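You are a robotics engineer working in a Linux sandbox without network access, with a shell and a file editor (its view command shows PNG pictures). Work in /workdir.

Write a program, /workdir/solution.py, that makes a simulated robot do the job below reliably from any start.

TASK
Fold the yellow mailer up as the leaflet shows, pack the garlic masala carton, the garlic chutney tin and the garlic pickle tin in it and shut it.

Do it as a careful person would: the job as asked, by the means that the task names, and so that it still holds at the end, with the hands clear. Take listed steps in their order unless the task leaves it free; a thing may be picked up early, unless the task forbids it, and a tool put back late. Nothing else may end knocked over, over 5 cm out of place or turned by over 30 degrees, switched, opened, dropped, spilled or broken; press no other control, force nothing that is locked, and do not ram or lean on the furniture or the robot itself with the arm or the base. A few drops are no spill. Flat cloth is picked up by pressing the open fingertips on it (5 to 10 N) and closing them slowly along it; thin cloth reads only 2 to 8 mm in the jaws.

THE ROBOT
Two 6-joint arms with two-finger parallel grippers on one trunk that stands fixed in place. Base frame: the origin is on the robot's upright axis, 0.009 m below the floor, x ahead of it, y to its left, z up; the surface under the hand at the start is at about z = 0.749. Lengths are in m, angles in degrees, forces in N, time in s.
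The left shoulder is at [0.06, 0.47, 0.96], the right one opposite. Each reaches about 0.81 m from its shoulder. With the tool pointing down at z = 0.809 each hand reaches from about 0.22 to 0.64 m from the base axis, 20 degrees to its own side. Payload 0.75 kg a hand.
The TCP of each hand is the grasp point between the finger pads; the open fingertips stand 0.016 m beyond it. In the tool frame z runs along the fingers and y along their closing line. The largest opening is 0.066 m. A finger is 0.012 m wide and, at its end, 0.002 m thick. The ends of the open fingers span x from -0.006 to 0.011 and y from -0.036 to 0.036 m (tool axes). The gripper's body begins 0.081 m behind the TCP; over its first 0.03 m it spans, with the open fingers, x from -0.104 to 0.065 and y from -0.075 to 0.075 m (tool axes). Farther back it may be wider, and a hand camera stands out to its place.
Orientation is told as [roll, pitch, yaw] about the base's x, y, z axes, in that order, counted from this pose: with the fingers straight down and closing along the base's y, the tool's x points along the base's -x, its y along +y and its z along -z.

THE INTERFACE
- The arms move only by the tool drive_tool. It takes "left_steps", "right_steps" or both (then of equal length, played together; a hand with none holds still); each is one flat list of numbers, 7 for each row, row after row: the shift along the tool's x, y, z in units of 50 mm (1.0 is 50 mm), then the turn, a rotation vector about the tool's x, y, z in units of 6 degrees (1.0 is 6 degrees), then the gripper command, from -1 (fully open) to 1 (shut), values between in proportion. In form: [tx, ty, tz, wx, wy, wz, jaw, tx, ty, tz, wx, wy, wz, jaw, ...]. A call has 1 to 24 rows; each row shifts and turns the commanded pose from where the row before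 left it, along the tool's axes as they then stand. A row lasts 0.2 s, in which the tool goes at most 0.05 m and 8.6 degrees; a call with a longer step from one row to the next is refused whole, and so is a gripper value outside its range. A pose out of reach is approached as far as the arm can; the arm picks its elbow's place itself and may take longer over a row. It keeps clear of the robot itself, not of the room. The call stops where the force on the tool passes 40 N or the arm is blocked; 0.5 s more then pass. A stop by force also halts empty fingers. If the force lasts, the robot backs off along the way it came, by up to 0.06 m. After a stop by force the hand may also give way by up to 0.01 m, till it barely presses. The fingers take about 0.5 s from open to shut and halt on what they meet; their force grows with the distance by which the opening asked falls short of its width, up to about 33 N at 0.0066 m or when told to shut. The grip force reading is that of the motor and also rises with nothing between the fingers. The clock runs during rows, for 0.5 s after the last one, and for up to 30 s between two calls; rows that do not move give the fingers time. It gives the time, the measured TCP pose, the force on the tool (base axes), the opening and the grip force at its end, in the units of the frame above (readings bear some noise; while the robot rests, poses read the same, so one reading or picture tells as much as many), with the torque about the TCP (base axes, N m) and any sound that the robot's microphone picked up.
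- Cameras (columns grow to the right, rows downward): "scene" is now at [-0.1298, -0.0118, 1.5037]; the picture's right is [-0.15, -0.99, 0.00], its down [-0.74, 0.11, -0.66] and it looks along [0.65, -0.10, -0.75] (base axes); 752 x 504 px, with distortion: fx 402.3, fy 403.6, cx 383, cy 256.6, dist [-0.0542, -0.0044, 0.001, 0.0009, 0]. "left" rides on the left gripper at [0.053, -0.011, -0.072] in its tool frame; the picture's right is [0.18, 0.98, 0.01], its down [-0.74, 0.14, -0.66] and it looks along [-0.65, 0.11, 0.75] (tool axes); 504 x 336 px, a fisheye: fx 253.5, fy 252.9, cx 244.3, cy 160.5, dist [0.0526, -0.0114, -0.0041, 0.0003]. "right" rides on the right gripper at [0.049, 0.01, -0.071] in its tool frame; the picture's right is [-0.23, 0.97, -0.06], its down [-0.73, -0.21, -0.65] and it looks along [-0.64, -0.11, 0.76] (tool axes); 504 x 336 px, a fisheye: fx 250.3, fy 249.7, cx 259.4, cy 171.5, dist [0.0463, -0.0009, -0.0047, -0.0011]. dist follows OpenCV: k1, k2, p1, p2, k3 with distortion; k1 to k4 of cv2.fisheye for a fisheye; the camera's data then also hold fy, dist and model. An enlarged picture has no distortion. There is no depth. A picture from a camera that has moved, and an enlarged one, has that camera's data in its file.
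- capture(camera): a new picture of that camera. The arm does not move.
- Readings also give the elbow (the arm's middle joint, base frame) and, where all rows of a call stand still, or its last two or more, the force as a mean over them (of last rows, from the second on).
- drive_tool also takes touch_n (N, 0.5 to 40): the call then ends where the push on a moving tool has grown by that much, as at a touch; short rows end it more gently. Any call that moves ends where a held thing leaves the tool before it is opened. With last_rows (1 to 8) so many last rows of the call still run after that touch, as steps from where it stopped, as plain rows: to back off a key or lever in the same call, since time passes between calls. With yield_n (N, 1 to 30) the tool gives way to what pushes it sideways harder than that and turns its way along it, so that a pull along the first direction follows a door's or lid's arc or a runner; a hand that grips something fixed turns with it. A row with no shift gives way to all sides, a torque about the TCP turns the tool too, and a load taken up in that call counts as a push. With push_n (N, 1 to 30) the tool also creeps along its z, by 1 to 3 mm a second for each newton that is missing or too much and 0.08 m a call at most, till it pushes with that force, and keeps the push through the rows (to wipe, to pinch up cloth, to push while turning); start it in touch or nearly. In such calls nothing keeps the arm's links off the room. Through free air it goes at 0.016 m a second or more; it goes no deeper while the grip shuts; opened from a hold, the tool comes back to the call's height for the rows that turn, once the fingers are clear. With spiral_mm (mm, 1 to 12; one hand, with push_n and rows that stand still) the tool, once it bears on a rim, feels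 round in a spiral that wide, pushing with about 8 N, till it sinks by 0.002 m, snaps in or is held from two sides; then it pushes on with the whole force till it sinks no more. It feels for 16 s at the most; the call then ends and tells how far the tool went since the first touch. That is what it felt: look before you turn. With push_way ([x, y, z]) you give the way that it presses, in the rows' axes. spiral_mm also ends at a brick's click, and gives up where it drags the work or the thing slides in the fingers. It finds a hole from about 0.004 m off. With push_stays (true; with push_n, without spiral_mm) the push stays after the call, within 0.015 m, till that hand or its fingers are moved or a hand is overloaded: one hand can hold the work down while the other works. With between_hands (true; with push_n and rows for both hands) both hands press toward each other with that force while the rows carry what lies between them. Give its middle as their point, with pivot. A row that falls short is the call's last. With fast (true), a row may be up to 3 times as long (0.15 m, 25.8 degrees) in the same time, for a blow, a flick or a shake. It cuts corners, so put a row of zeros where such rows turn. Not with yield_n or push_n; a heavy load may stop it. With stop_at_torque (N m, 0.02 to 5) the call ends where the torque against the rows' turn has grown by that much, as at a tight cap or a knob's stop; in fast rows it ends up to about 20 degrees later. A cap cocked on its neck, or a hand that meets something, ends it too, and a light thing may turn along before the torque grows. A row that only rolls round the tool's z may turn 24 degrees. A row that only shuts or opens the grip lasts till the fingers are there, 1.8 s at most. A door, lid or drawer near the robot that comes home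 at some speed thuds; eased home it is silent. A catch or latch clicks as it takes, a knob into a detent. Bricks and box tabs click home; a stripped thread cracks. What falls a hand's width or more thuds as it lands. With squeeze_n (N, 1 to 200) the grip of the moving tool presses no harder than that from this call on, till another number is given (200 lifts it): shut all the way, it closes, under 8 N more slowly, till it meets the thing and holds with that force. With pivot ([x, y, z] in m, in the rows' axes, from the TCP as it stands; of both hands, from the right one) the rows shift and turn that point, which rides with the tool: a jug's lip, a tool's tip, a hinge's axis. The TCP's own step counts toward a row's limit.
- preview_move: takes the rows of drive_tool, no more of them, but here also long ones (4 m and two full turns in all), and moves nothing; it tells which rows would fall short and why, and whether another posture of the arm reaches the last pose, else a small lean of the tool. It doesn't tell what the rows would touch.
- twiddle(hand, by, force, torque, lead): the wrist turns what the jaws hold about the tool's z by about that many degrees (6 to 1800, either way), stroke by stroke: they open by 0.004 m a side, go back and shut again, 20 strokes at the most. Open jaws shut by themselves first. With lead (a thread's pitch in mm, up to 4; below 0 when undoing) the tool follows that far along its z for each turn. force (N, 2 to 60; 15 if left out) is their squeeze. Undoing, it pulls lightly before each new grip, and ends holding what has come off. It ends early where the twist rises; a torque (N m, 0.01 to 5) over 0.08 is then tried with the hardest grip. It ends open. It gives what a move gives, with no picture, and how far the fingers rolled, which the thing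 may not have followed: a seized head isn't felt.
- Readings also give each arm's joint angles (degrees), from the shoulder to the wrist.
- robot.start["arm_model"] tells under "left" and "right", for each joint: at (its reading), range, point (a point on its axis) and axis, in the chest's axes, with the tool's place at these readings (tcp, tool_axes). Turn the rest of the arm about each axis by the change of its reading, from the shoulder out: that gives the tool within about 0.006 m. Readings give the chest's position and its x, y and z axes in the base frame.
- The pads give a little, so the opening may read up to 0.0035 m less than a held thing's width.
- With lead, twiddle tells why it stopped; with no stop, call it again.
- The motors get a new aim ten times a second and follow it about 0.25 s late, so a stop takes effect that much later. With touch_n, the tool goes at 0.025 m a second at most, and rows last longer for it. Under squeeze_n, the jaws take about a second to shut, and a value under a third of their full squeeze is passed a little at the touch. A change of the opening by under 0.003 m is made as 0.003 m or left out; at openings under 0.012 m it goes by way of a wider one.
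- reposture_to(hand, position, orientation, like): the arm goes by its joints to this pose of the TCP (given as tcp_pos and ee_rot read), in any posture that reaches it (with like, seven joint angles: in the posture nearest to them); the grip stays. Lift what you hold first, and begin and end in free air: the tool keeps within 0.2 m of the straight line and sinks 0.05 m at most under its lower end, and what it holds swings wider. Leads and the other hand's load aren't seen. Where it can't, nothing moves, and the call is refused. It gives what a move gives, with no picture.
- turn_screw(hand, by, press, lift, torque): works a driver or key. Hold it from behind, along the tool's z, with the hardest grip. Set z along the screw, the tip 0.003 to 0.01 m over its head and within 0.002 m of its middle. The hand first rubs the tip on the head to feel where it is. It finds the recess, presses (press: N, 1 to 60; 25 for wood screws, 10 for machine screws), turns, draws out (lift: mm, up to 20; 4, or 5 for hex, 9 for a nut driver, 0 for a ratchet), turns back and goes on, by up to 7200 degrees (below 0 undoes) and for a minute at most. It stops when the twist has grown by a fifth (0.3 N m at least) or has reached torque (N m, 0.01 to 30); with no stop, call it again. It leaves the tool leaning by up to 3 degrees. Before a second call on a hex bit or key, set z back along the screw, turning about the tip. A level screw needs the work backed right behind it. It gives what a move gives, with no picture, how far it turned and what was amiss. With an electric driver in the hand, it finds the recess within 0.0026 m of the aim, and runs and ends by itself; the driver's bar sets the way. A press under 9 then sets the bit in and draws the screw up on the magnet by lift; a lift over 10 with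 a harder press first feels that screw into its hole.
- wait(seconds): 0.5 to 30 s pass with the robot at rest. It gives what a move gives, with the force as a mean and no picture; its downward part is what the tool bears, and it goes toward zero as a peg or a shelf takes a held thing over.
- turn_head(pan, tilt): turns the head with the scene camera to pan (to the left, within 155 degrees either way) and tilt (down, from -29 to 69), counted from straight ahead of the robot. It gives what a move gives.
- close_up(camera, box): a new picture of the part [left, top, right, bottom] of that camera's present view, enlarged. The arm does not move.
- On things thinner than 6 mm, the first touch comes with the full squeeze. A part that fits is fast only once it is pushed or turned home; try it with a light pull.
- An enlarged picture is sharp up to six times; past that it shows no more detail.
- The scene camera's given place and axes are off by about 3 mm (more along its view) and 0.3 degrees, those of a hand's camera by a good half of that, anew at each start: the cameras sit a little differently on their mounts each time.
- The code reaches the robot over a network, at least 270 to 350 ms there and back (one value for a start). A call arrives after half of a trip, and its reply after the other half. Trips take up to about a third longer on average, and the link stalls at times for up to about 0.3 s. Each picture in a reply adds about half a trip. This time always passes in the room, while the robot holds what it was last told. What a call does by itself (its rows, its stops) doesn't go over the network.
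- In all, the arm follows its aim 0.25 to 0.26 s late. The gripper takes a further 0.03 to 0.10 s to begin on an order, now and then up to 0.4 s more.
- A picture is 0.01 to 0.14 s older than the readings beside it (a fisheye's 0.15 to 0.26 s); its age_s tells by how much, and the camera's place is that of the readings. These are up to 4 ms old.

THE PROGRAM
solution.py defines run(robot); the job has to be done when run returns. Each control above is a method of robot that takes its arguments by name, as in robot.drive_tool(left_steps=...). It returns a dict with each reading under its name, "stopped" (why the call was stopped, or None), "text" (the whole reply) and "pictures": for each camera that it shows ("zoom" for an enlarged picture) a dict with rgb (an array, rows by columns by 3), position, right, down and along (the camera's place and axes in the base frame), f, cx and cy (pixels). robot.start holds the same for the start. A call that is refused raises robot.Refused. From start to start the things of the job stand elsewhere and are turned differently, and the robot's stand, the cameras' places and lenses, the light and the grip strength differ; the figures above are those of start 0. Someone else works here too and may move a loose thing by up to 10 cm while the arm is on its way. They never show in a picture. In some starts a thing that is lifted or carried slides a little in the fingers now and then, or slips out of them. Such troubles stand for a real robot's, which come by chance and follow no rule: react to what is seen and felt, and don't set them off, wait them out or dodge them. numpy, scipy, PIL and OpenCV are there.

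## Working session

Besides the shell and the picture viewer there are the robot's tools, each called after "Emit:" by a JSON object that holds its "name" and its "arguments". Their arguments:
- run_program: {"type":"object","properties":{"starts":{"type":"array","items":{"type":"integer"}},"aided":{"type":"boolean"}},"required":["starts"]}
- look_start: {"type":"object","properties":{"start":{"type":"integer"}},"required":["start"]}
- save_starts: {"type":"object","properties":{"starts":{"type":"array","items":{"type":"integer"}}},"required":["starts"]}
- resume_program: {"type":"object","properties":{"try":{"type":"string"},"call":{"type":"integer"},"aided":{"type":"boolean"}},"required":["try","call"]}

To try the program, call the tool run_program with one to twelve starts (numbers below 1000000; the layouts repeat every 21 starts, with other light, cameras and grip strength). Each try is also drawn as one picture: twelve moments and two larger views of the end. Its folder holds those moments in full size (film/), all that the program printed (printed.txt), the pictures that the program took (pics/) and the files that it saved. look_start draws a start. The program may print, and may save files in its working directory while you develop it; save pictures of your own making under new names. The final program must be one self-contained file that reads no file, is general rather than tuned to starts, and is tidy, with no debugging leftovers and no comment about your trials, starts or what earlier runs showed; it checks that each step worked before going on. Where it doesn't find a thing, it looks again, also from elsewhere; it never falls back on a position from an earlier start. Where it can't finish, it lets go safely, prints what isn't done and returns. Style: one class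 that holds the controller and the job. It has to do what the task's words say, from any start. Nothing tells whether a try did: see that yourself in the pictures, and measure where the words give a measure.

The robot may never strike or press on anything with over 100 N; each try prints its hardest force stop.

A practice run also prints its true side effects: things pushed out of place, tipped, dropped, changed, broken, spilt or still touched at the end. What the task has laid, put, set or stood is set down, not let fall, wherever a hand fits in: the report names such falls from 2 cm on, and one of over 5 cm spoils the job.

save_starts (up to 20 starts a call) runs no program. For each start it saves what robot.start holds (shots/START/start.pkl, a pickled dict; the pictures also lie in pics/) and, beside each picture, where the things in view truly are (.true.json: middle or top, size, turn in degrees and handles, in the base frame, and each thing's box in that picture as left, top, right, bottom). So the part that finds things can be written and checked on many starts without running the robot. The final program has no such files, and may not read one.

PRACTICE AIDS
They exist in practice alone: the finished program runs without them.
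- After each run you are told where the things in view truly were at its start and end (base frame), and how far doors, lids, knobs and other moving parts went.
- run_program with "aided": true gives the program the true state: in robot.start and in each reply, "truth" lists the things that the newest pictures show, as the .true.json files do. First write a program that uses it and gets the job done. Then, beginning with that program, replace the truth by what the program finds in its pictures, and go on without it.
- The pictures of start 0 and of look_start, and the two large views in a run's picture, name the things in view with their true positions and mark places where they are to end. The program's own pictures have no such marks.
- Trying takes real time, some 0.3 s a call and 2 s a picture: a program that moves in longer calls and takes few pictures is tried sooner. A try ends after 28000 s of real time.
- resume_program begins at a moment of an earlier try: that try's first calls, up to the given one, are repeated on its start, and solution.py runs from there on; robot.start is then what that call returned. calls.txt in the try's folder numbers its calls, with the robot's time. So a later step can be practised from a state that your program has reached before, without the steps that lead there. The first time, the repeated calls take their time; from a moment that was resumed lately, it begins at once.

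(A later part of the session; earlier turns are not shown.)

```bash
cd /workdir && wc -l src/*.py tools/*.py
```

```text
   210 src/a_head.py
   214 src/b_arm.py
   279 src/c_eyes.py
   242 src/d_goods.py
   500 src/e_fold.py
    10 tools/build.py
    12 tools/cal1.py
    16 tools/calfit.py
    92 tools/debug.py
    74 tools/dry.py
     7 tools/ed.py
    51 tools/flatfit.py
    15 tools/fric.py
    32 tools/geo.py
    21 tools/geo2.py
    17 tools/kin.py
    11 tools/met.py
    46 tools/mk.py
    62 tools/mk3.py
    11 tools/mont.py
    14 tools/park.py
    13 tools/rect.py
    30 tools/rp.py
    18 tools/spots.py
    18 tools/t1.py
    23 tools/t2.py
     9 tools/tab.py
    14 tools/tr.py
  2061 total
```

```bash
cd /workdir && cat src/a_head.py src/b_arm.py
```

```text
"""Fold a roll-end mailer from its flat blank, pack three goods in it and shut it.

Lengths are in mm, angles in degrees and forces in N. The mailer's frame has its origin in the
middle of the base panel, x toward the lid and z up. Moves on the mailer are written for the left
hand and mirrored for the right one. Card springs back, so each crease is folded far beyond its
right angle, held there and eased back.
"""
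from contextlib import suppress

import cv2
import numpy as np
from numpy.linalg import inv, norm
from scipy.ndimage import map_coordinates
from scipy.optimize import least_squares
from scipy.spatial.transform import Rotation

LEFT, RIGHT = "left", "right"
SIDE = {LEFT: 1, RIGHT: -1}
OTHER = {LEFT: RIGHT, RIGHT: LEFT}

# The robot. Its deck reaches out to DECK[0] and up to DECK[1].
DOWN = np.diag([-1.0, 1.0, -1.0])
SHOULDER = {h: np.array([60.0, 470.0 * side, 960.0]) for h, side in SIDE.items()}
UPPER_ARM, FOREARM, WRIST = np.array([59.55, 0.0, 300.0]), 300.0, 199.7
TIP = np.array([2.5, 0.0, 16.0])
DECK = (178, 833)
OPEN = 66
HOME = (5, -20, 125)
JOINT_RANGE = np.array([[-175, -104, 12, -175, -105, -175], [175, 70, 165, 175, 126, 175]])
JOINT_STIFFNESS = np.array([43, 265, 227, 10, 37, 10.4])
FINGER_EDGES = np.array([[(-8.9, 35.0, -3.45), (-2.5, 33.25, 14.55)],
                         [(-1.0, 33.05, 16.45), (6.7, 33.05, 16.45)],
                         [(8.4, 36.0, 14.55), (12.1, 43.5, -3.45)]])
FINGER_BALLS = np.array([(2, 2, 10, 7), (1, 7, -6, 13), (-1, 13, -28, 21), (-2, 14, -56, 30)])
HAND_BALLS = np.array([(0, -55, -90, 24), (0, 55, -90, 24), (0, -22, -90, 30), (0, 22, -90, 30),
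                       (51, 0, -72, 20), (-45, 0, -100, 22), (-85, 0, -110, 33),
                       (0, 0, -130, 40), (0, 0, -165, 40)])

# The goods in the order of packing: colour channel, rough size, corner of the tray, hand's lean.
CARTON = "masala carton"
GOODS = {"pickle tin": (2, (48, 48, 24), (1, -1), 25),
         "chutney tin": (1, (52, 52, 21), (-1, -1), 0),
         CARTON: (0, (48, 75, 20), (0, 1), 10)}

# The blank's panels: parent, distance and direction of the crease, outline on the left half.
EAR = [(121.5, 95), (119, 127), (106, 151), (69.5, 151), (65.8, 147.5), (65.8, 95)]
SLOT = [(19.5, 88.8), (19.5, 93.8), (45, 93.8), (45, 88.8)]
PANELS = {
    "base": (None, 0, 0, [(61.5, 98.1), (-61.5, 98.1)]),
    "back": ("base", 61.5, 0, [(124.8, 95), (61.5, 95)]),
    "front": ("base", 61.5, 180, [(-61.5, 95), (-124, 95), (-124, 11), (-116, 8), (-113, 1)]),
    "lid": ("back", 124.8, 0, [(244.8, 87), (124.8, 87)]),
    "flap": ("lid", 244.8, 0, [(300.3, 62), (298.8, 69.7), (294.4, 76.1), (288, 80.5),
                               (280, 82), (244.8, 82)]),
    "wing": ("lid", 87, 90, [(237.5, 87), (217, 140), (176.5, 140), (150, 122), (139, 112),
                             (131, 100), (127, 87)]),
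    "back_ear": ("back", 95, 90, EAR),
    "front_ear": ("front", 95, 90, [(-x, y) for x, y in EAR[::-1]]),
    "outer": ("base", 98.1, 90, [(61.5, 98.1), (61.5, 161.3), (-61.5, 161.3), (-61.5, 98.1)]),
    "top": ("outer", 161.3, 90, [(58.5, 161.3), (58.5, 168.1), (-58.5, 168.1), (-58.5, 161.3)]),
    "inner": ("top", 168.1, 90, [(58.5, 168.1), (55.5, 228), (-55.5, 228), (-58.5, 168.1)]),
}
PARTS = [(name, side) for name, panel in PANELS.items() for side in (1, -1)
         if side == 1 or panel[2] == 90]


def cos(angle):
    return np.cos(np.radians(angle))


def sin(angle):
    return np.sin(np.radians(angle))


def bearing(x, y):
    return np.degrees(np.arctan2(y, x))


def unit(vectors):
    return vectors / (norm(vectors, axis=-1, keepdims=True) + 1e-9)


def rot(axis, angle):
    c, s = cos(angle), sin(angle)
    return np.array({"x": [[1, 0, 0], [0, c, -s], [0, s, c]],
                     "y": [[c, 0, s], [0, 1, 0], [-s, 0, c]],
                     "z": [[c, -s, 0], [s, c, 0], [0, 0, 1]]}[axis])


def to_turn(matrix):
    return Rotation.from_matrix(matrix).as_rotvec(degrees=True)


def from_turn(vector):
    return Rotation.from_rotvec(vector, degrees=True).as_matrix()


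def pose(position=(0, 0, 0), axes=np.eye(3)):
    matrix = np.eye(4)
    matrix[:3, :3], matrix[:3, 3] = axes, position
    return matrix


def apply(matrix, points):
    return np.asarray(points) @ matrix[:3, :3].T + matrix[:3, 3]


def heading(matrix):
    return bearing(*matrix[:2, 0])


def nudge(change, pivot=np.zeros(3)):
    """The rigid motion that turns by change[3:6] about the pivot and shifts by change[:3]."""
    axes = from_turn(change[3:6])
    return pose(pivot - axes @ pivot + change[:3], axes)


def difference(a, b):
    """Shift and turn from pose a to pose b."""
    return np.r_[b[:3, 3] - a[:3, 3], to_turn(b[:3, :3] @ a[:3, :3].T)]


def blend(a, b, share):
    return nudge(difference(a, b) * share, a[:3, 3]) @ a


def steps_between(a, b, step, turn):
    change = difference(a, b)
    return max(norm(change[:3]) / step, norm(change[3:]) / turn, 0.1)


def hand(point=(0, 0, 0), tilt=0, toward=90, spin=0, lean=0):
    """Fingertips at a point: spun, tilted toward a direction, then leaned toward the front."""
    axes = rot("y", -lean) @ rot("z", toward - 90) @ rot("x", -tilt) @ rot("z", spin)
    return pose(point, axes @ DOWN)


def forward(h, q):
    """The tool's pose and the elbow's place at these joint angles."""
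    axes = rot("z", -SIDE[h] * q[0]) @ rot("y", q[1])
    elbow = SHOULDER[h] + axes @ UPPER_ARM
    axes = axes @ rot("y", q[2])
    wrist = elbow + axes[:, 2] * FOREARM
    axes = axes @ rot("z", -SIDE[h] * q[3]) @ rot("y", q[4]) @ rot("z", -SIDE[h] * q[5])
    return pose(wrist + axes[:, 2] * WRIST, axes), elbow


def inverse(h, tool, bend):
    """Joint angles for a tool pose, with the wrist bent down (bend 1) or up (bend -1)."""
    x, y, z = tool[:3, 3] - tool[:3, 2] * WRIST - SHOULDER[h]
    far, slope, upper = norm([x, y, z]), bearing(z, np.hypot(x, y)), norm(UPPER_ARM)

    def corner(a, b):
        return np.degrees(np.arccos(np.clip((a * a + far * far - b * b) / (2 * a * far), -1, 1)))

    shoulder = slope - corner(upper, FOREARM) - bearing(UPPER_ARM[2], UPPER_ARM[0])
    forearm = slope + corner(FOREARM, upper)
    rest = bend * (rot("z", bearing(x, y)) @ rot("y", forearm)).T @ tool[:3, :3]
    return np.array([-SIDE[h] * bearing(x, y), shoulder, forearm - shoulder,
                     -SIDE[h] * bearing(rest[0, 2], rest[1, 2]),
                     bend * np.degrees(np.arccos(np.clip(bend * rest[2, 2], -1, 1))),
                     -SIDE[h] * bearing(-rest[2, 0], rest[2, 1])])


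def crease(name, side, angle):
    """The motion of a panel against its parent."""
    _, distance, direction, _ = PANELS[name]
    along = rot("z", direction * side)
    axes = along @ rot("y", -angle) @ along.T
    return pose(distance * (along[:, 0] - axes @ along[:, 0]), axes)


def frame(name, angles):
    """The motion of a left or middle panel from its place in the flat blank."""
    if name == "base":
        return np.eye(4)
    return frame(PANELS[name][0], angles) @ crease(name, 1, angles.get(name, 0))


def part(name, side):
    return PARTS.index((name, side if PANELS[name][2] == 90 else 1))


def project(view, points):
    seen = apply(inv(view["pose"]), points)
    flat = seen[..., :2] / np.maximum(seen[..., 2:], 1)
    if "dist" in view:
        radius = norm(flat, axis=-1, keepdims=True) + 1e-9
        if view["model"] == "fisheye":
            angle = np.arctan(radius)
            flat *= angle / radius * np.polyval([*view["dist"][::-1], 1], angle ** 2)
        else:
            flat *= np.polyval([*view["dist"][1::-1], 1], np.minimum(radius ** 2, 2.5))
    return flat * [view["f"], view.get("fy", view["f"])] + [view["cx"], view["cy"]]


def sample(image, pixels):
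    return map_coordinates(image, [pixels[..., 1], pixels[..., 0]], order=1, cval=np.nan)


def find_edges(image, pixels, normals, reach):
    """How far along each normal the picture darkens most, and by what share it does."""
    offsets = np.linspace(-reach, reach, 41)
    line = pixels[:, None] + normals[:, None] * offsets[:, None]
    light, dark = sample(image, line - normals[:, None]), sample(image, line + normals[:, None])
    drop = np.nan_to_num(light - dark)
    best = np.arange(len(pixels)), (drop * (1 - 0.3 * (offsets / reach) ** 2)).argmax(1)
    return offsets[best[1]], drop[best] / (np.nan_to_num(light[best]) + 0.5)


class MailerJob:
    """The arms' controller, the perception and the steps of the job."""

    def __init__(self, robot):
        self.robot = robot
        self.reply = robot.start
        self.clicks = 0
        self.aim, self.want, self.force, self.sliding, self.adrift = {}, {}, {}, {}, set()
        self.gap = {h: OPEN for h in SIDE}
        self.droop = {h: np.zeros(6) for h in SIDE}
        for h in SIDE:
            self.restart(h)
        self.errors = {h: np.zeros((3, 6)) for h in SIDE}  # of the joints, the stand, the camera
        self.pinched, self.on_wall = {}, None
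        self.mailer = pose((330, 0, 745))
        self.folds = np.zeros(len(PARTS))
        self.goods = {}
        self.scene = self.table = self.leaflet = None
        self.build_blank()

    # ------------------------------------------------------------------ the arms

    def reading(self, h):
        axes = Rotation.from_euler("xyz", self.reply[h + "_ee_rot"], degrees=True).as_matrix()
        return pose(np.array(self.reply[h + "_tcp_pos"]) * 1e3, axes @ DOWN)

    def joints(self, h):
        return inverse(h, self.reading(h), 1 if self.reply[h + "_joint angles"][-2] > 0 else -1)

    def width(self, h):
        return self.reply[h + "_gripper_width"] * 1e3

    def bend(self, h):
        return 1 if self.want[h][4] > 0 else -1

    def tool(self, h, q):
        """Where the tool truly is when the joints read q."""
        joints, stand, _ = self.errors[h]
        return nudge(stand, SHOULDER[h]) @ forward(h, q + joints)[0]

    def solve(self, h, tips, bend=None):
        """The joint readings that truly bring the fingertips to a pose."""
        joints, stand, _ = self.errors[h]
        tool = inv(nudge(stand, SHOULDER[h])) @ tips @ pose(-TIP)
        return inverse(h, tool, bend or self.bend(h)) - joints

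    def tips(self, h):
        return self.tool(h, self.want[h]) @ pose(TIP)

    def at(self, h, tips, gap=0, force=(0, 0, 0), mailer=None):
        """A target (pose, opening, force) from one in the mailer's frame."""
        mirror = np.diag([1, SIDE[h], 1, 1])
        place = (self.mailer if mailer is None else mailer) @ mirror
        return place @ tips @ mirror, gap, place[:3, :3] @ force

    def by(self, h, shift=(0, 0, 0), back=0, gap=None):
        """The present target, shifted in the mailer's axes and drawn back along the fingers."""
        shift = self.mailer[:3, :3] @ (np.array(shift) * [1, SIDE[h], 1])
        tips = pose(shift) @ self.tips(h) @ pose((0, 0, -back))
        return tips, self.gap[h] if gap is None else gap, np.zeros(3)

    def balls(self, h, q, gap):
        """Centres and radii of balls that cover the fingers, the hand and the forearm."""
        fingers = [(FINGER_BALLS + [0, gap / 2, 0, 0]) * [1, side, 1, 1] for side in (1, -1)]
        balls, tool = np.vstack([*fingers, HAND_BALLS]), self.tool(h, q)
        forearm = np.linspace(apply(tool, (0, 0, -WRIST)), forward(h, q)[1], 9)
        return np.vstack([apply(tool, balls[:, :3]), forearm]), np.r_[balls[:, 3], [36] * 9]

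    def margin(self, h, tips, gap=OPEN, bend=1):
        """How far a pose keeps from the joints' ends, the deck, the table and the leaflet."""
        q = self.solve(h, tips, bend)
        centres, radii = self.balls(h, q, gap)
        rooms = [(centres[:, ::2] - DECK).max(1), centres[:, 2] - self.mailer[2, 3] + 10]
        if self.leaflet is not None:
            x, y, z = apply(inv(self.leaflet), centres).T
            rooms.append(np.maximum(0.25 * z - x, abs(y) - 230))
        return min((q - JOINT_RANGE[0]).min(), (JOINT_RANGE[1] - q).min(), abs(q[4]) - 12,
                   (np.array(rooms) - radii).min())

    def move(self, ways, step=25, turn=6, **options):
        """Take each hand along straight lines through its targets."""
        ways = {h: way if isinstance(way, list) else [way] for h, way in ways.items()}
        now, plan = {h: (self.tips(h), self.gap[h], self.force[h]) for h in ways}, []
        for k in range(max(map(len, ways.values()))):
            goal = {h: way[min(k, len(way) - 1)] for h, way in ways.items()}
            count = np.ceil(max(max(steps_between(now[h][0], goal[h][0], step, turn),
                                    norm(goal[h][2] - now[h][2]) / 2) for h in ways))
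            for share in np.arange(1, count + 1) / count:
                plan.append({h: (self.solve(h, blend(now[h][0], goal[h][0], share)),
                                 *(a + (b - a) * share for a, b in zip(now[h][1:], goal[h][1:])))
                             for h in ways})
            now = goal
        return self.play(plan, **options)

    def swing(self, ways, gap=None):
        """Take each arm through its postures, along straight lines of the joint angles."""
        paths = {h: [self.want[h]] for h in ways}
        for h, path in paths.items():
            if h in self.adrift:
                with suppress(self.robot.Refused):
                    self.anchor(h)
            for q in ways[h]:
                tools = [forward(h, p)[0] for p in np.linspace(path[-1], q, 9)]
                count = max(8 * max(steps_between(a, b, 42, 7.8) for a, b in zip(tools, tools[1:])),
                            abs(q - path[-1]).max() / 14)
                path += list(np.linspace(path[-1], q, int(count) + 2)[1:])
        return self.play([{h: (path[min(k, len(path) - 1)], self.gap[h] if gap is None else gap,
                               np.zeros(3)) for h, path in paths.items()}
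                          for k in range(1, max(map(len, paths.values())))])

    def command(self, h, q, force):
        """The pose to ask of the soft joints so that they reach q and push with the force."""
        self.sliding[h] = np.clip(self.sliding[h] + (q - self.want[h]) / 0.08, -1, 1)
        load = 0.2 + 0.5 * sin(q[1] + 11) + 0.25 * sin(q[1] + q[2])
        friction = np.array([0.15, load, 0.37, 0.22, 0.2, 0.18]) * self.sliding[h]
        sag = np.array([0, load + 0.17, 0.25, 0, 0.15, 0]) + self.droop[h]
        push = np.zeros(6)
        if force.any():
            ends = np.array([apply(forward(h, q + d)[0], TIP) for d in np.eye(7, 6) * 0.01])
            torque = (ends[:6] - ends[6]) / np.radians(0.01) @ force / 1e3
            push = np.degrees(torque / JOINT_STIFFNESS)
        return forward(h, q + friction - sag + push)[0]

    def play(self, plan, still=0, free=False, **options):
        """Drive through a plan of (joints, opening, force); false if a force stopped it.

        With free, the plan ends in free air, and the joints' droop is learnt from it.
        """
        hands = list(plan[0])
        for _ in range(4):
            if self.send(self.rows(plan), still, options):
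                break
            for h in hands:
                self.restart(h)
            if self.reply["stopped"] and "held thing" not in self.reply["text"]:
                return False
            off = [sum(norm(row[h][0] - self.want[h]) for h in hands) for row in plan]
            plan = plan[np.argmin(off) + 1:] or plan[-1:]
        for h in hands:
            lag = self.joints(h) - self.want[h]
            if abs(lag).max() > 25:
                raise RuntimeError(f"the {h} arm does not follow")
            if free:
                lag[3::2] *= sin(self.want[h][4]) ** 2
                self.droop[h] = np.clip(self.droop[h] + 0.7 * np.clip(lag, -1, 1), -1.5, 1.5)
                if abs(lag[:3]).max() > 1.2:
                    self.adrift.add(h)
        return True

    def restart(self, h):
        """Go on from where an arm has come to rest; its aim is then only known roughly."""
        self.want[h], self.force[h], self.sliding[h] = self.joints(h), np.zeros(3), np.zeros(6)
        self.aim[h] = self.command(h, self.want[h], self.force[h])
        self.adrift.add(h)

    def anchor(self, h):
        """Tell an arm its aim outright, whereas rows only add to the last aim."""
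        turn = Rotation.from_matrix(self.aim[h][:3, :3] @ DOWN).as_euler("xyz", degrees=True)
        self.reply = self.robot.reposture_to(
            hand=h, position=(self.aim[h][:3, 3] / 1e3).tolist(), orientation=turn.tolist(),
            like=np.insert(self.want[h], 2, 0).tolist())
        self.adrift.discard(h)

    def rows(self, plan):
        rows = {h: [] for h in plan[0]}
        for entry in plan:
            goals, count = {}, 0
            for h, (q, gap, force) in entry.items():
                goals[h] = self.command(h, q, force)
                count = max(count, steps_between(self.aim[h], goals[h], 48, 8.4),
                            abs(q - self.want[h]).max() / 14)
                self.want[h], self.gap[h], self.force[h] = q, gap, force
            for h, goal in goals.items():
                for left in np.arange(np.ceil(count), 0, -1):
                    aim = blend(self.aim[h], goal, 1 / left)
                    change, self.aim[h] = inv(self.aim[h]) @ aim, aim
                    rows[h].append([*change[:3, 3] / 50, *to_turn(change[:3, :3]) / 6,
                                    np.clip(1 - 2 * self.gap[h] / OPEN, -1, 1)])
        return rows

    def send(self, rows, still, options):
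        """Play rows in as many calls as they take; false if one of them ended early."""
        rows = {h: np.array(some + [[0] * 6 + some[-1][6:]] * still) for h, some in rows.items()}
        for k in range(0, max(map(len, rows.values())), 24):
            steps = {h + "_steps": some[k:k + 24].ravel().tolist() for h, some in rows.items()}
            self.reply = self.robot.drive_tool(**steps, **options)
            self.clicks += str(self.reply.get("heard")).count("click")
            if self.reply["stopped"] or any(words in self.reply["text"]
                                            for words in ("out of reach", "held thing")):
                return False
        return True

    def wait(self, seconds):
        self.reply = self.robot.wait(seconds=seconds)

    def home(self, *hands):
        away = [h for h in hands if norm(self.want[h][:3] - HOME) > 1]
        if away:
            self.swing({h: [np.r_[HOME, self.want[h][3:]]] for h in away})

    def go(self, h, target, bend=1):
        """Travel to a target in free air; the wrist makes its large turns at home."""
        q, gap = self.solve(h, target[0], bend), target[1]
        way = [np.r_[HOME, self.want[h][3:]], np.r_[HOME, q[3:]], q]
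        if bend != self.bend(h):
            across = np.r_[HOME, 0, 25 * bend, (q[5] + self.want[h][5]) / 2]
            self.swing({h: [way.pop(0), across * [1, 1, 1, 1, -1, 1]]}, gap)
            self.want[h], self.aim[h] = across, forward(h, across)[0]
            self.anchor(h)
        elif abs(q - self.want[h])[3:].max() < 50:
            way = [q]
        if not self.swing({h: way}, gap):
            raise RuntimeError(f"the {h} arm met something on its way")
```

```bash
cd /workdir && cat src/c_eyes.py
```

```text
    # ------------------------------------------------------------------ seeing the mailer

    def build_blank(self):
        """Sample the panels' edges on both faces and draw a map of the flat blank."""
        self.map = np.full((500, 500), 255, np.uint8)
        edges = []
        for k, (name, side) in enumerate(PARTS):
            half = np.array(PANELS[name][3], float)
            both = [half, half[::-1] * [1, -1]]
            loops = [both[side < 0] if PANELS[name][2] == 90 else np.vstack(both)]
            cv2.fillPoly(self.map, [np.int32(np.round(loops[0] + [150, 250]))], k)
            if name == "base":
                loops += [(np.array(SLOT) * [x, y])[::x * y] for x in (1, -1) for y in (1, -1)]
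            for loop in loops:
                for a, b in zip(loop, np.roll(loop, -1, 0)):
                    count, (x, y) = int(norm(b - a) // 4), unit(b - a)
                    edges += [[*a + (b - a) * (i + 0.5) / count, face, y, -x, 0, k]
                              for i in range(count) for face in (1.5, -1.5)]
        edges = np.array(edges)
        self.points, self.outward, self.owner = edges[:, :3], edges[:, 3:6], edges[:, 6].astype(int)
        self.cut = self.panel_at(self.points + 2 * self.outward) == 255

    def panel_at(self, points):
        cell = np.clip(np.round(points[..., :2] + [150, 250]), 0, 499).astype(int)
        return self.map[cell[..., 1], cell[..., 0]]

    def angles(self, h):
        return {name: self.folds[part(name, SIDE[h])] for name in PANELS}

    def slope(self, h, name):
        return np.degrees(np.arccos(min(frame(name, self.angles(h))[2, 2], 1)))

    def expect(self, h, **angles):
        for name, angle in angles.items():
            self.folds[part(name, SIDE[h])] = angle

    def shape(self, place, folds):
        """The panels' frames and the edge samples in the base frame."""
        frames = [place]
        for (name, side), angle in zip(PARTS[1:], folds[1:]):
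            frames.append(frames[part(PANELS[name][0], side)] @ crease(name, side, angle))
        frames = np.array(frames)
        own = frames[self.owner]
        return frames, np.einsum("nij,nj->ni", own[:, :3, :3], self.points) + own[:, :3, 3]

    def picture(self, camera, box=None):
        """A picture with its camera's true pose, its yellowness and what hides things in it."""
        if box is None:
            reply = self.robot.capture(camera=camera)
        else:
            reply = self.robot.close_up(camera=camera, box=box)
        view = dict(reply["pictures"][camera if box is None else "zoom"])
        view["pose"] = pose(np.array(view["position"]) * 1e3,
                            np.c_[view["right"], view["down"], view["along"]])
        if camera in SIDE:
            view["mount"] = inv(self.reading(camera)) @ view["pose"]
            view["pose"] = self.camera(camera, self.joints(camera), view["mount"])
        smooth = cv2.GaussianBlur(np.float32(view["rgb"]), (0, 0), 0.9)
        yellow = np.maximum(smooth[..., 1] - smooth[..., 2], 0)
        view["yellow"] = yellow / max(np.percentile(yellow, 98), 30)
        view["arms"] = [self.balls(h, self.joints(h), self.width(h)) for h in SIDE]
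        return view

    def camera(self, h, q, mount):
        return self.tool(h, q) @ nudge(self.errors[h][2]) @ mount

    def outline(self, view, place, folds):
        """The edge samples at which the yellow should end, their pixels and their normals."""
        frames, points = self.shape(place, folds)
        eye, axes = view["pose"][:3, 3], frames[self.owner, :3, :3]
        rays, ranges = unit(points - eye), norm(points - eye, axis=1)
        outward = np.einsum("nij,nj->ni", axes, self.outward)
        face = axes[:, :, 2] * self.points[:, 2:]
        pixels = project(view, points)
        seen = ((pixels > 6) & (pixels < np.array(view["yellow"].shape[::-1]) - 7)).all(1)
        if eye[0] < DECK[0]:
            seen &= eye[0] + rays[:, 0] * (DECK[1] - eye[2]) / rays[:, 2] > DECK[0] + 8
        for centres, radii in view["arms"]:
            along, away = rays @ (centres - eye).T, norm(centres - eye, axis=1)
            seen &= ~((away ** 2 - along ** 2 < (radii + 3) ** 2) & (along > radii + 10)
                      & (along < ranges[:, None] + radii)).any(1)
        on_card, probes = np.zeros(len(points), bool), [points, points - face + 3 * outward]
        for k, back in enumerate(inv(frames)):
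            start, ends = apply(back, eye), apply(back, probes)
            share = start[2] / (start[2] - ends[..., 2] + 1e-9)
            hit = self.panel_at(start + (ends - start) * share[..., None]) == k
            seen &= ~(hit[0] & (self.owner != k) & ((1 - share[0]) * ranges > 2))
            on_card |= hit[1]
        flank = (outward * rays).sum(1)
        flutes = self.cut & (flank < -0.35)
        seen &= np.where((face * rays).sum(1) < 0, flutes | ~on_card, flutes & on_card)
        dark = project(view, points + np.where(flank[:, None] < -0.35, -face, outward)) - pixels
        normals = unit(project(view, points + np.cross(outward, face)) - pixels)[:, ::-1] * [1, -1]
        normals *= np.sign((normals * dark).sum(1))[:, None]
        return seen, pixels[seen], normals[seen]

    def search(self, view, place, pivot, spread):
        """The mailer's best pose within a wide spread, by a shrinking random search."""
        seen = self.outline({**view, "arms": []}, place, self.folds)[0]
        frames, points = self.shape(place, self.folds)
        outward = np.einsum("nij,nj->ni", frames[self.owner, :3, :3], self.outward)[seen][::2]
        points, shade = points[seen][::2] - pivot, np.log(view["yellow"] + 0.25)
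        random = np.random.default_rng(0)
        tries = random.uniform(-1, 1, (6000, 6)) * spread
        for probe, scatter in ((14, 0.12), (10, 0.08), (7, 0.05), (5, 0.025), (3, 0)):
            turns, shifts = from_turn(tries[:, 3:]).transpose(0, 2, 1), pivot + tries[:, None, :3]
            light, dark = (sample(shade, project(view, (points + d * outward) @ turns + shifts))
                           for d in (-probe, probe))
            best = tries[np.argsort(-np.nansum(np.clip(light - dark, -0.45, 0.45), 1))[:20]]
            tries = np.repeat(best, 50, 0) + random.normal(size=(1000, 6)) * spread * scatter
        return nudge(best[0], pivot) @ place

    def align(self, view, place, folds, pivot, spread):
        """Pull the model's edges onto the picture's.

        Gives the pose, the folds, the share of edges that were met and the fit's covariance.
        """
        loose = np.flatnonzero(spread)
        prior, change = np.diag(np.r_[spread[loose], 0.5] ** -2.0), np.zeros(len(spread))

        def state(x):
            return nudge(x, pivot) @ place, folds + x[6:]

        for reach in (14, 9, 6, 4, 3, 2.5):
            seen, pixels, normals = self.outline(view, *state(change))
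            offsets, contrast = find_edges(view["yellow"], pixels, normals, reach)
            moved = [project(view, self.shape(*state(change + d))[1][seen])
                     for d in np.eye(len(change))[loose] * 0.1]
            slopes = np.c_[((moved - pixels) * normals).sum(2).T / 0.1, np.ones(len(pixels))]
            step = np.zeros(len(prior))
            for _ in range(6):
                miss = offsets - slopes @ step
                weight = np.clip(contrast / 0.08 - 0.5, 0, 1) / (1 + (4 * miss / reach) ** 2) / 2
                cover = inv(slopes.T * weight @ slopes + prior)
                step = cover @ (slopes.T @ (weight * offsets) - prior @ np.r_[change[loose], 0])
            change[loose] += step[:-1]
        met = ((abs(miss) < 1.5) & (contrast > 0.06)).sum() / max(len(miss), 60)
        return *state(change), met, cover

    def scan(self, view, k, angles):
        """Set one fold to the angle at which the picture shows the most of the model's edges."""
        scores = []
        for self.folds[k] in angles:
            _, pixels, normals = self.outline(view, self.mailer, self.folds)
            offsets, contrast = find_edges(view["yellow"], pixels, normals, 5)
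            found = np.clip(contrast / 0.08 - 0.5, 0, 1) * (1 - (offsets / 6) ** 2)
            scores.append((found - 0.45).sum())
        self.folds[k] = angles[np.argmax(scores)]

    def zoom(self, border):
        """A close-up of the mailer and of a border round it, in pixels."""
        pixels = project(self.scene, self.shape(self.mailer, self.folds)[1])
        corners = [pixels.min(0) - border, pixels.max(0) + border]
        corners = np.clip(corners, 0, self.scene["yellow"].shape[::-1])
        return self.picture("scene", [int(x) for x in corners.ravel()])

    def look(self, h=LEFT, height=0, **unsure):
        """Measure the mailer's pose and folds; true if it lies about where it was thought to.

        Folds named with a range of angles are searched over that range.
        """
        before, fits = self.mailer, []
        spread = np.r_[8, 8, height, 0, 0, 3, 0, np.where(abs(self.folds[1:]) > 4, 4, 1.5)]
        for attempt in range(3):
            if attempt:
                self.mailer = self.search(self.zoom(90), before, before[:3, 3],
                                          np.array([80, 80, 0, 0, 0, 20]) * (attempt + 0.5))
            view, pivot = self.zoom(22), self.mailer[:3, 3]
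            if unsure:
                self.mailer = self.align(view, self.mailer, self.folds, pivot, spread)[0]
            for name, (low, high) in unsure.items():
                self.scan(view, part(name, SIDE[h]), np.arange(low, high + 1, 4.0))
                spread[6 + part(name, SIDE[h])] = 8
            fits.append(self.align(view, self.mailer, self.folds, pivot, spread))
            if fits[-1][2] > 0.6:
                break
        place, folds, met, _ = max(fits, key=lambda fit: fit[2])
        if met < (0.6 if height else 0.45):
            self.mailer = before
            raise RuntimeError("the mailer is not in the shape that it should have")
        self.mailer, self.folds = place, folds
        return steps_between(before, place, 12, 5) < 1

    def find_blank(self):
        """Find the flat blank, and the table's height from its size in the picture."""
        for pan in (0, 30, -30):
            self.reply = self.robot.turn_head(pan=pan, tilt=52)
            self.scene = self.picture("scene")
            guess = pose(rot("z", pan) @ [340, 0, 745], rot("z", pan))
            self.mailer = self.search(self.scene, guess, guess[:3, 3], [140, 200, 0, 0, 0, 55])
            try:
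                self.look(height=30)
                return self.look(height=5)
            except RuntimeError:
                continue
        raise RuntimeError("the mailer is not to be seen")

    # ------------------------------------------------------------------ calibrating the arms

    def sighting(self, h, spread):
        """A hand camera's pose over the blank as its picture shows it, or None."""
        view, q = self.picture(h), self.joints(h)
        pivot = self.tool(h, q)[:3, 3]
        place = self.search(view, self.mailer, pivot, np.repeat(spread, 3))
        loose = np.r_[np.repeat([20, 8], 3), np.zeros(len(PARTS))]
        place, _, met, cover = self.align(view, place, self.folds, pivot, loose)
        if met < 0.6:
            return None
        noise = cover[:6, :6] + np.diag(np.repeat([0.4, 0.1], 3) ** 2)
        return {"joints": q, "mount": view["mount"], "view": view,
                "tool": self.mailer @ inv(place) @ view["pose"] @ inv(view["mount"]),
                "weight": inv(np.linalg.cholesky(noise))}

    @staticmethod
    def camera_shift(views):
        """How far a hand camera sits off its given place, from the open fingers' outlines."""
        red = np.mean([view["rgb"][..., 0] for view in views], 0) / 120
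        view = {**views[0], "pose": np.mean([view["mount"] for view in views], 0)}
        shift = np.zeros(3)
        edges = np.array([np.linspace(*(edge * [1, side, 1])[::side], 10)
                          for side in (1, -1) for edge in FINGER_EDGES])

        def misses(x, ends, normals, clear):
            off = project(view, edges - x).reshape(-1, 2) - ends
            return np.r_[(off * normals).sum(1)[clear], 0.2 * x]

        for reach in (12, 6, 3, 2):
            pixels = project(view, edges - shift)
            normals = (unit(np.gradient(pixels, axis=1))[..., ::-1] * [-1, 1]).reshape(-1, 2)
            offsets, contrast = find_edges(red, pixels.reshape(-1, 2), normals, reach)
            ends = pixels.reshape(-1, 2) + normals * offsets[:, None]
            shift = least_squares(misses, shift, loss="cauchy", f_scale=reach / 5,
                                  args=(ends, normals, contrast > 0.06)).x
        return shift

    def fit_errors(self, h, sightings):
        """Find the errors of an arm's joints, stand and camera that explain its sightings."""
        likely = np.zeros((3, 6))
        likely[2, :3] = self.camera_shift([seen["view"] for seen in sightings])
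        spread = np.array([[2, 1.5, 1.5, 3, 3, 3], [6, 6, 6, 0.4, 0.4, 0.4],
                           [0.3, 0.3, 0.4, 0.2, 0.2, 0.2]])

        def misses(x):
            self.errors[h] = x.reshape(3, 6)
            off = [seen["weight"] @ difference(self.camera(h, seen["joints"], np.eye(4)),
                                               seen["tool"]) for seen in sightings]
            return np.r_[np.ravel(off), ((self.errors[h] - likely) / spread).ravel()]

        fit = least_squares(misses, self.errors[h].ravel(), loss="soft_l1", f_scale=2, ftol=1e-4)
        self.errors[h] = fit.x.reshape(3, 6)

    def calibrate(self, h):
        """Look at the flat blank with a hand's camera from many sides and fit the arm's errors."""
        stations = [((70, 110, 120), 12, 110, -20), ((100, 150, 70), 5, 90, 10),
                    ((30, 120, 70), 40, 100, 0), ((110, 170, 60), 25, 30, -40),
                    ((20, 190, 50), 8, 90, -90), ((20, 20, 45), 20, 90, -80),
                    ((150, 110, 55), 35, 130, -110), ((130, 90, 50), 18, 150, -190)]
        sightings = []
        for (x, y, z), tilt, toward, spin in stations * 2:
            x, y, z = self.mailer[:3, 3] * [0.7, 0.8 * SIDE[h], 1] + [x + 100, y, z]
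            tips = self.at(h, hand((x, y, z + 40 * (not sightings)), tilt, toward, spin),
                           mailer=np.eye(4))[0]
            if self.margin(h, tips) < 3:
                continue
            self.swing({h: [self.solve(h, tips)]}, OPEN)
            self.move({h: self.by(h, (0, 0, -4))}, free=True)
            if len(sightings) % 4 == 0 and not self.look():
                sightings = []
            seen = self.sighting(h, (8, 3) if sightings else (20, 8))
            if seen:
                sightings.append(seen)
                self.fit_errors(h, sightings)
            if len(sightings) == len(stations):
                break
        self.move({h: self.by(h, (0, 0, 60))})
        self.home(h)
        if len(sightings) < 5:
            raise RuntimeError(f"the {h} hand's camera does not make out the blank")
```

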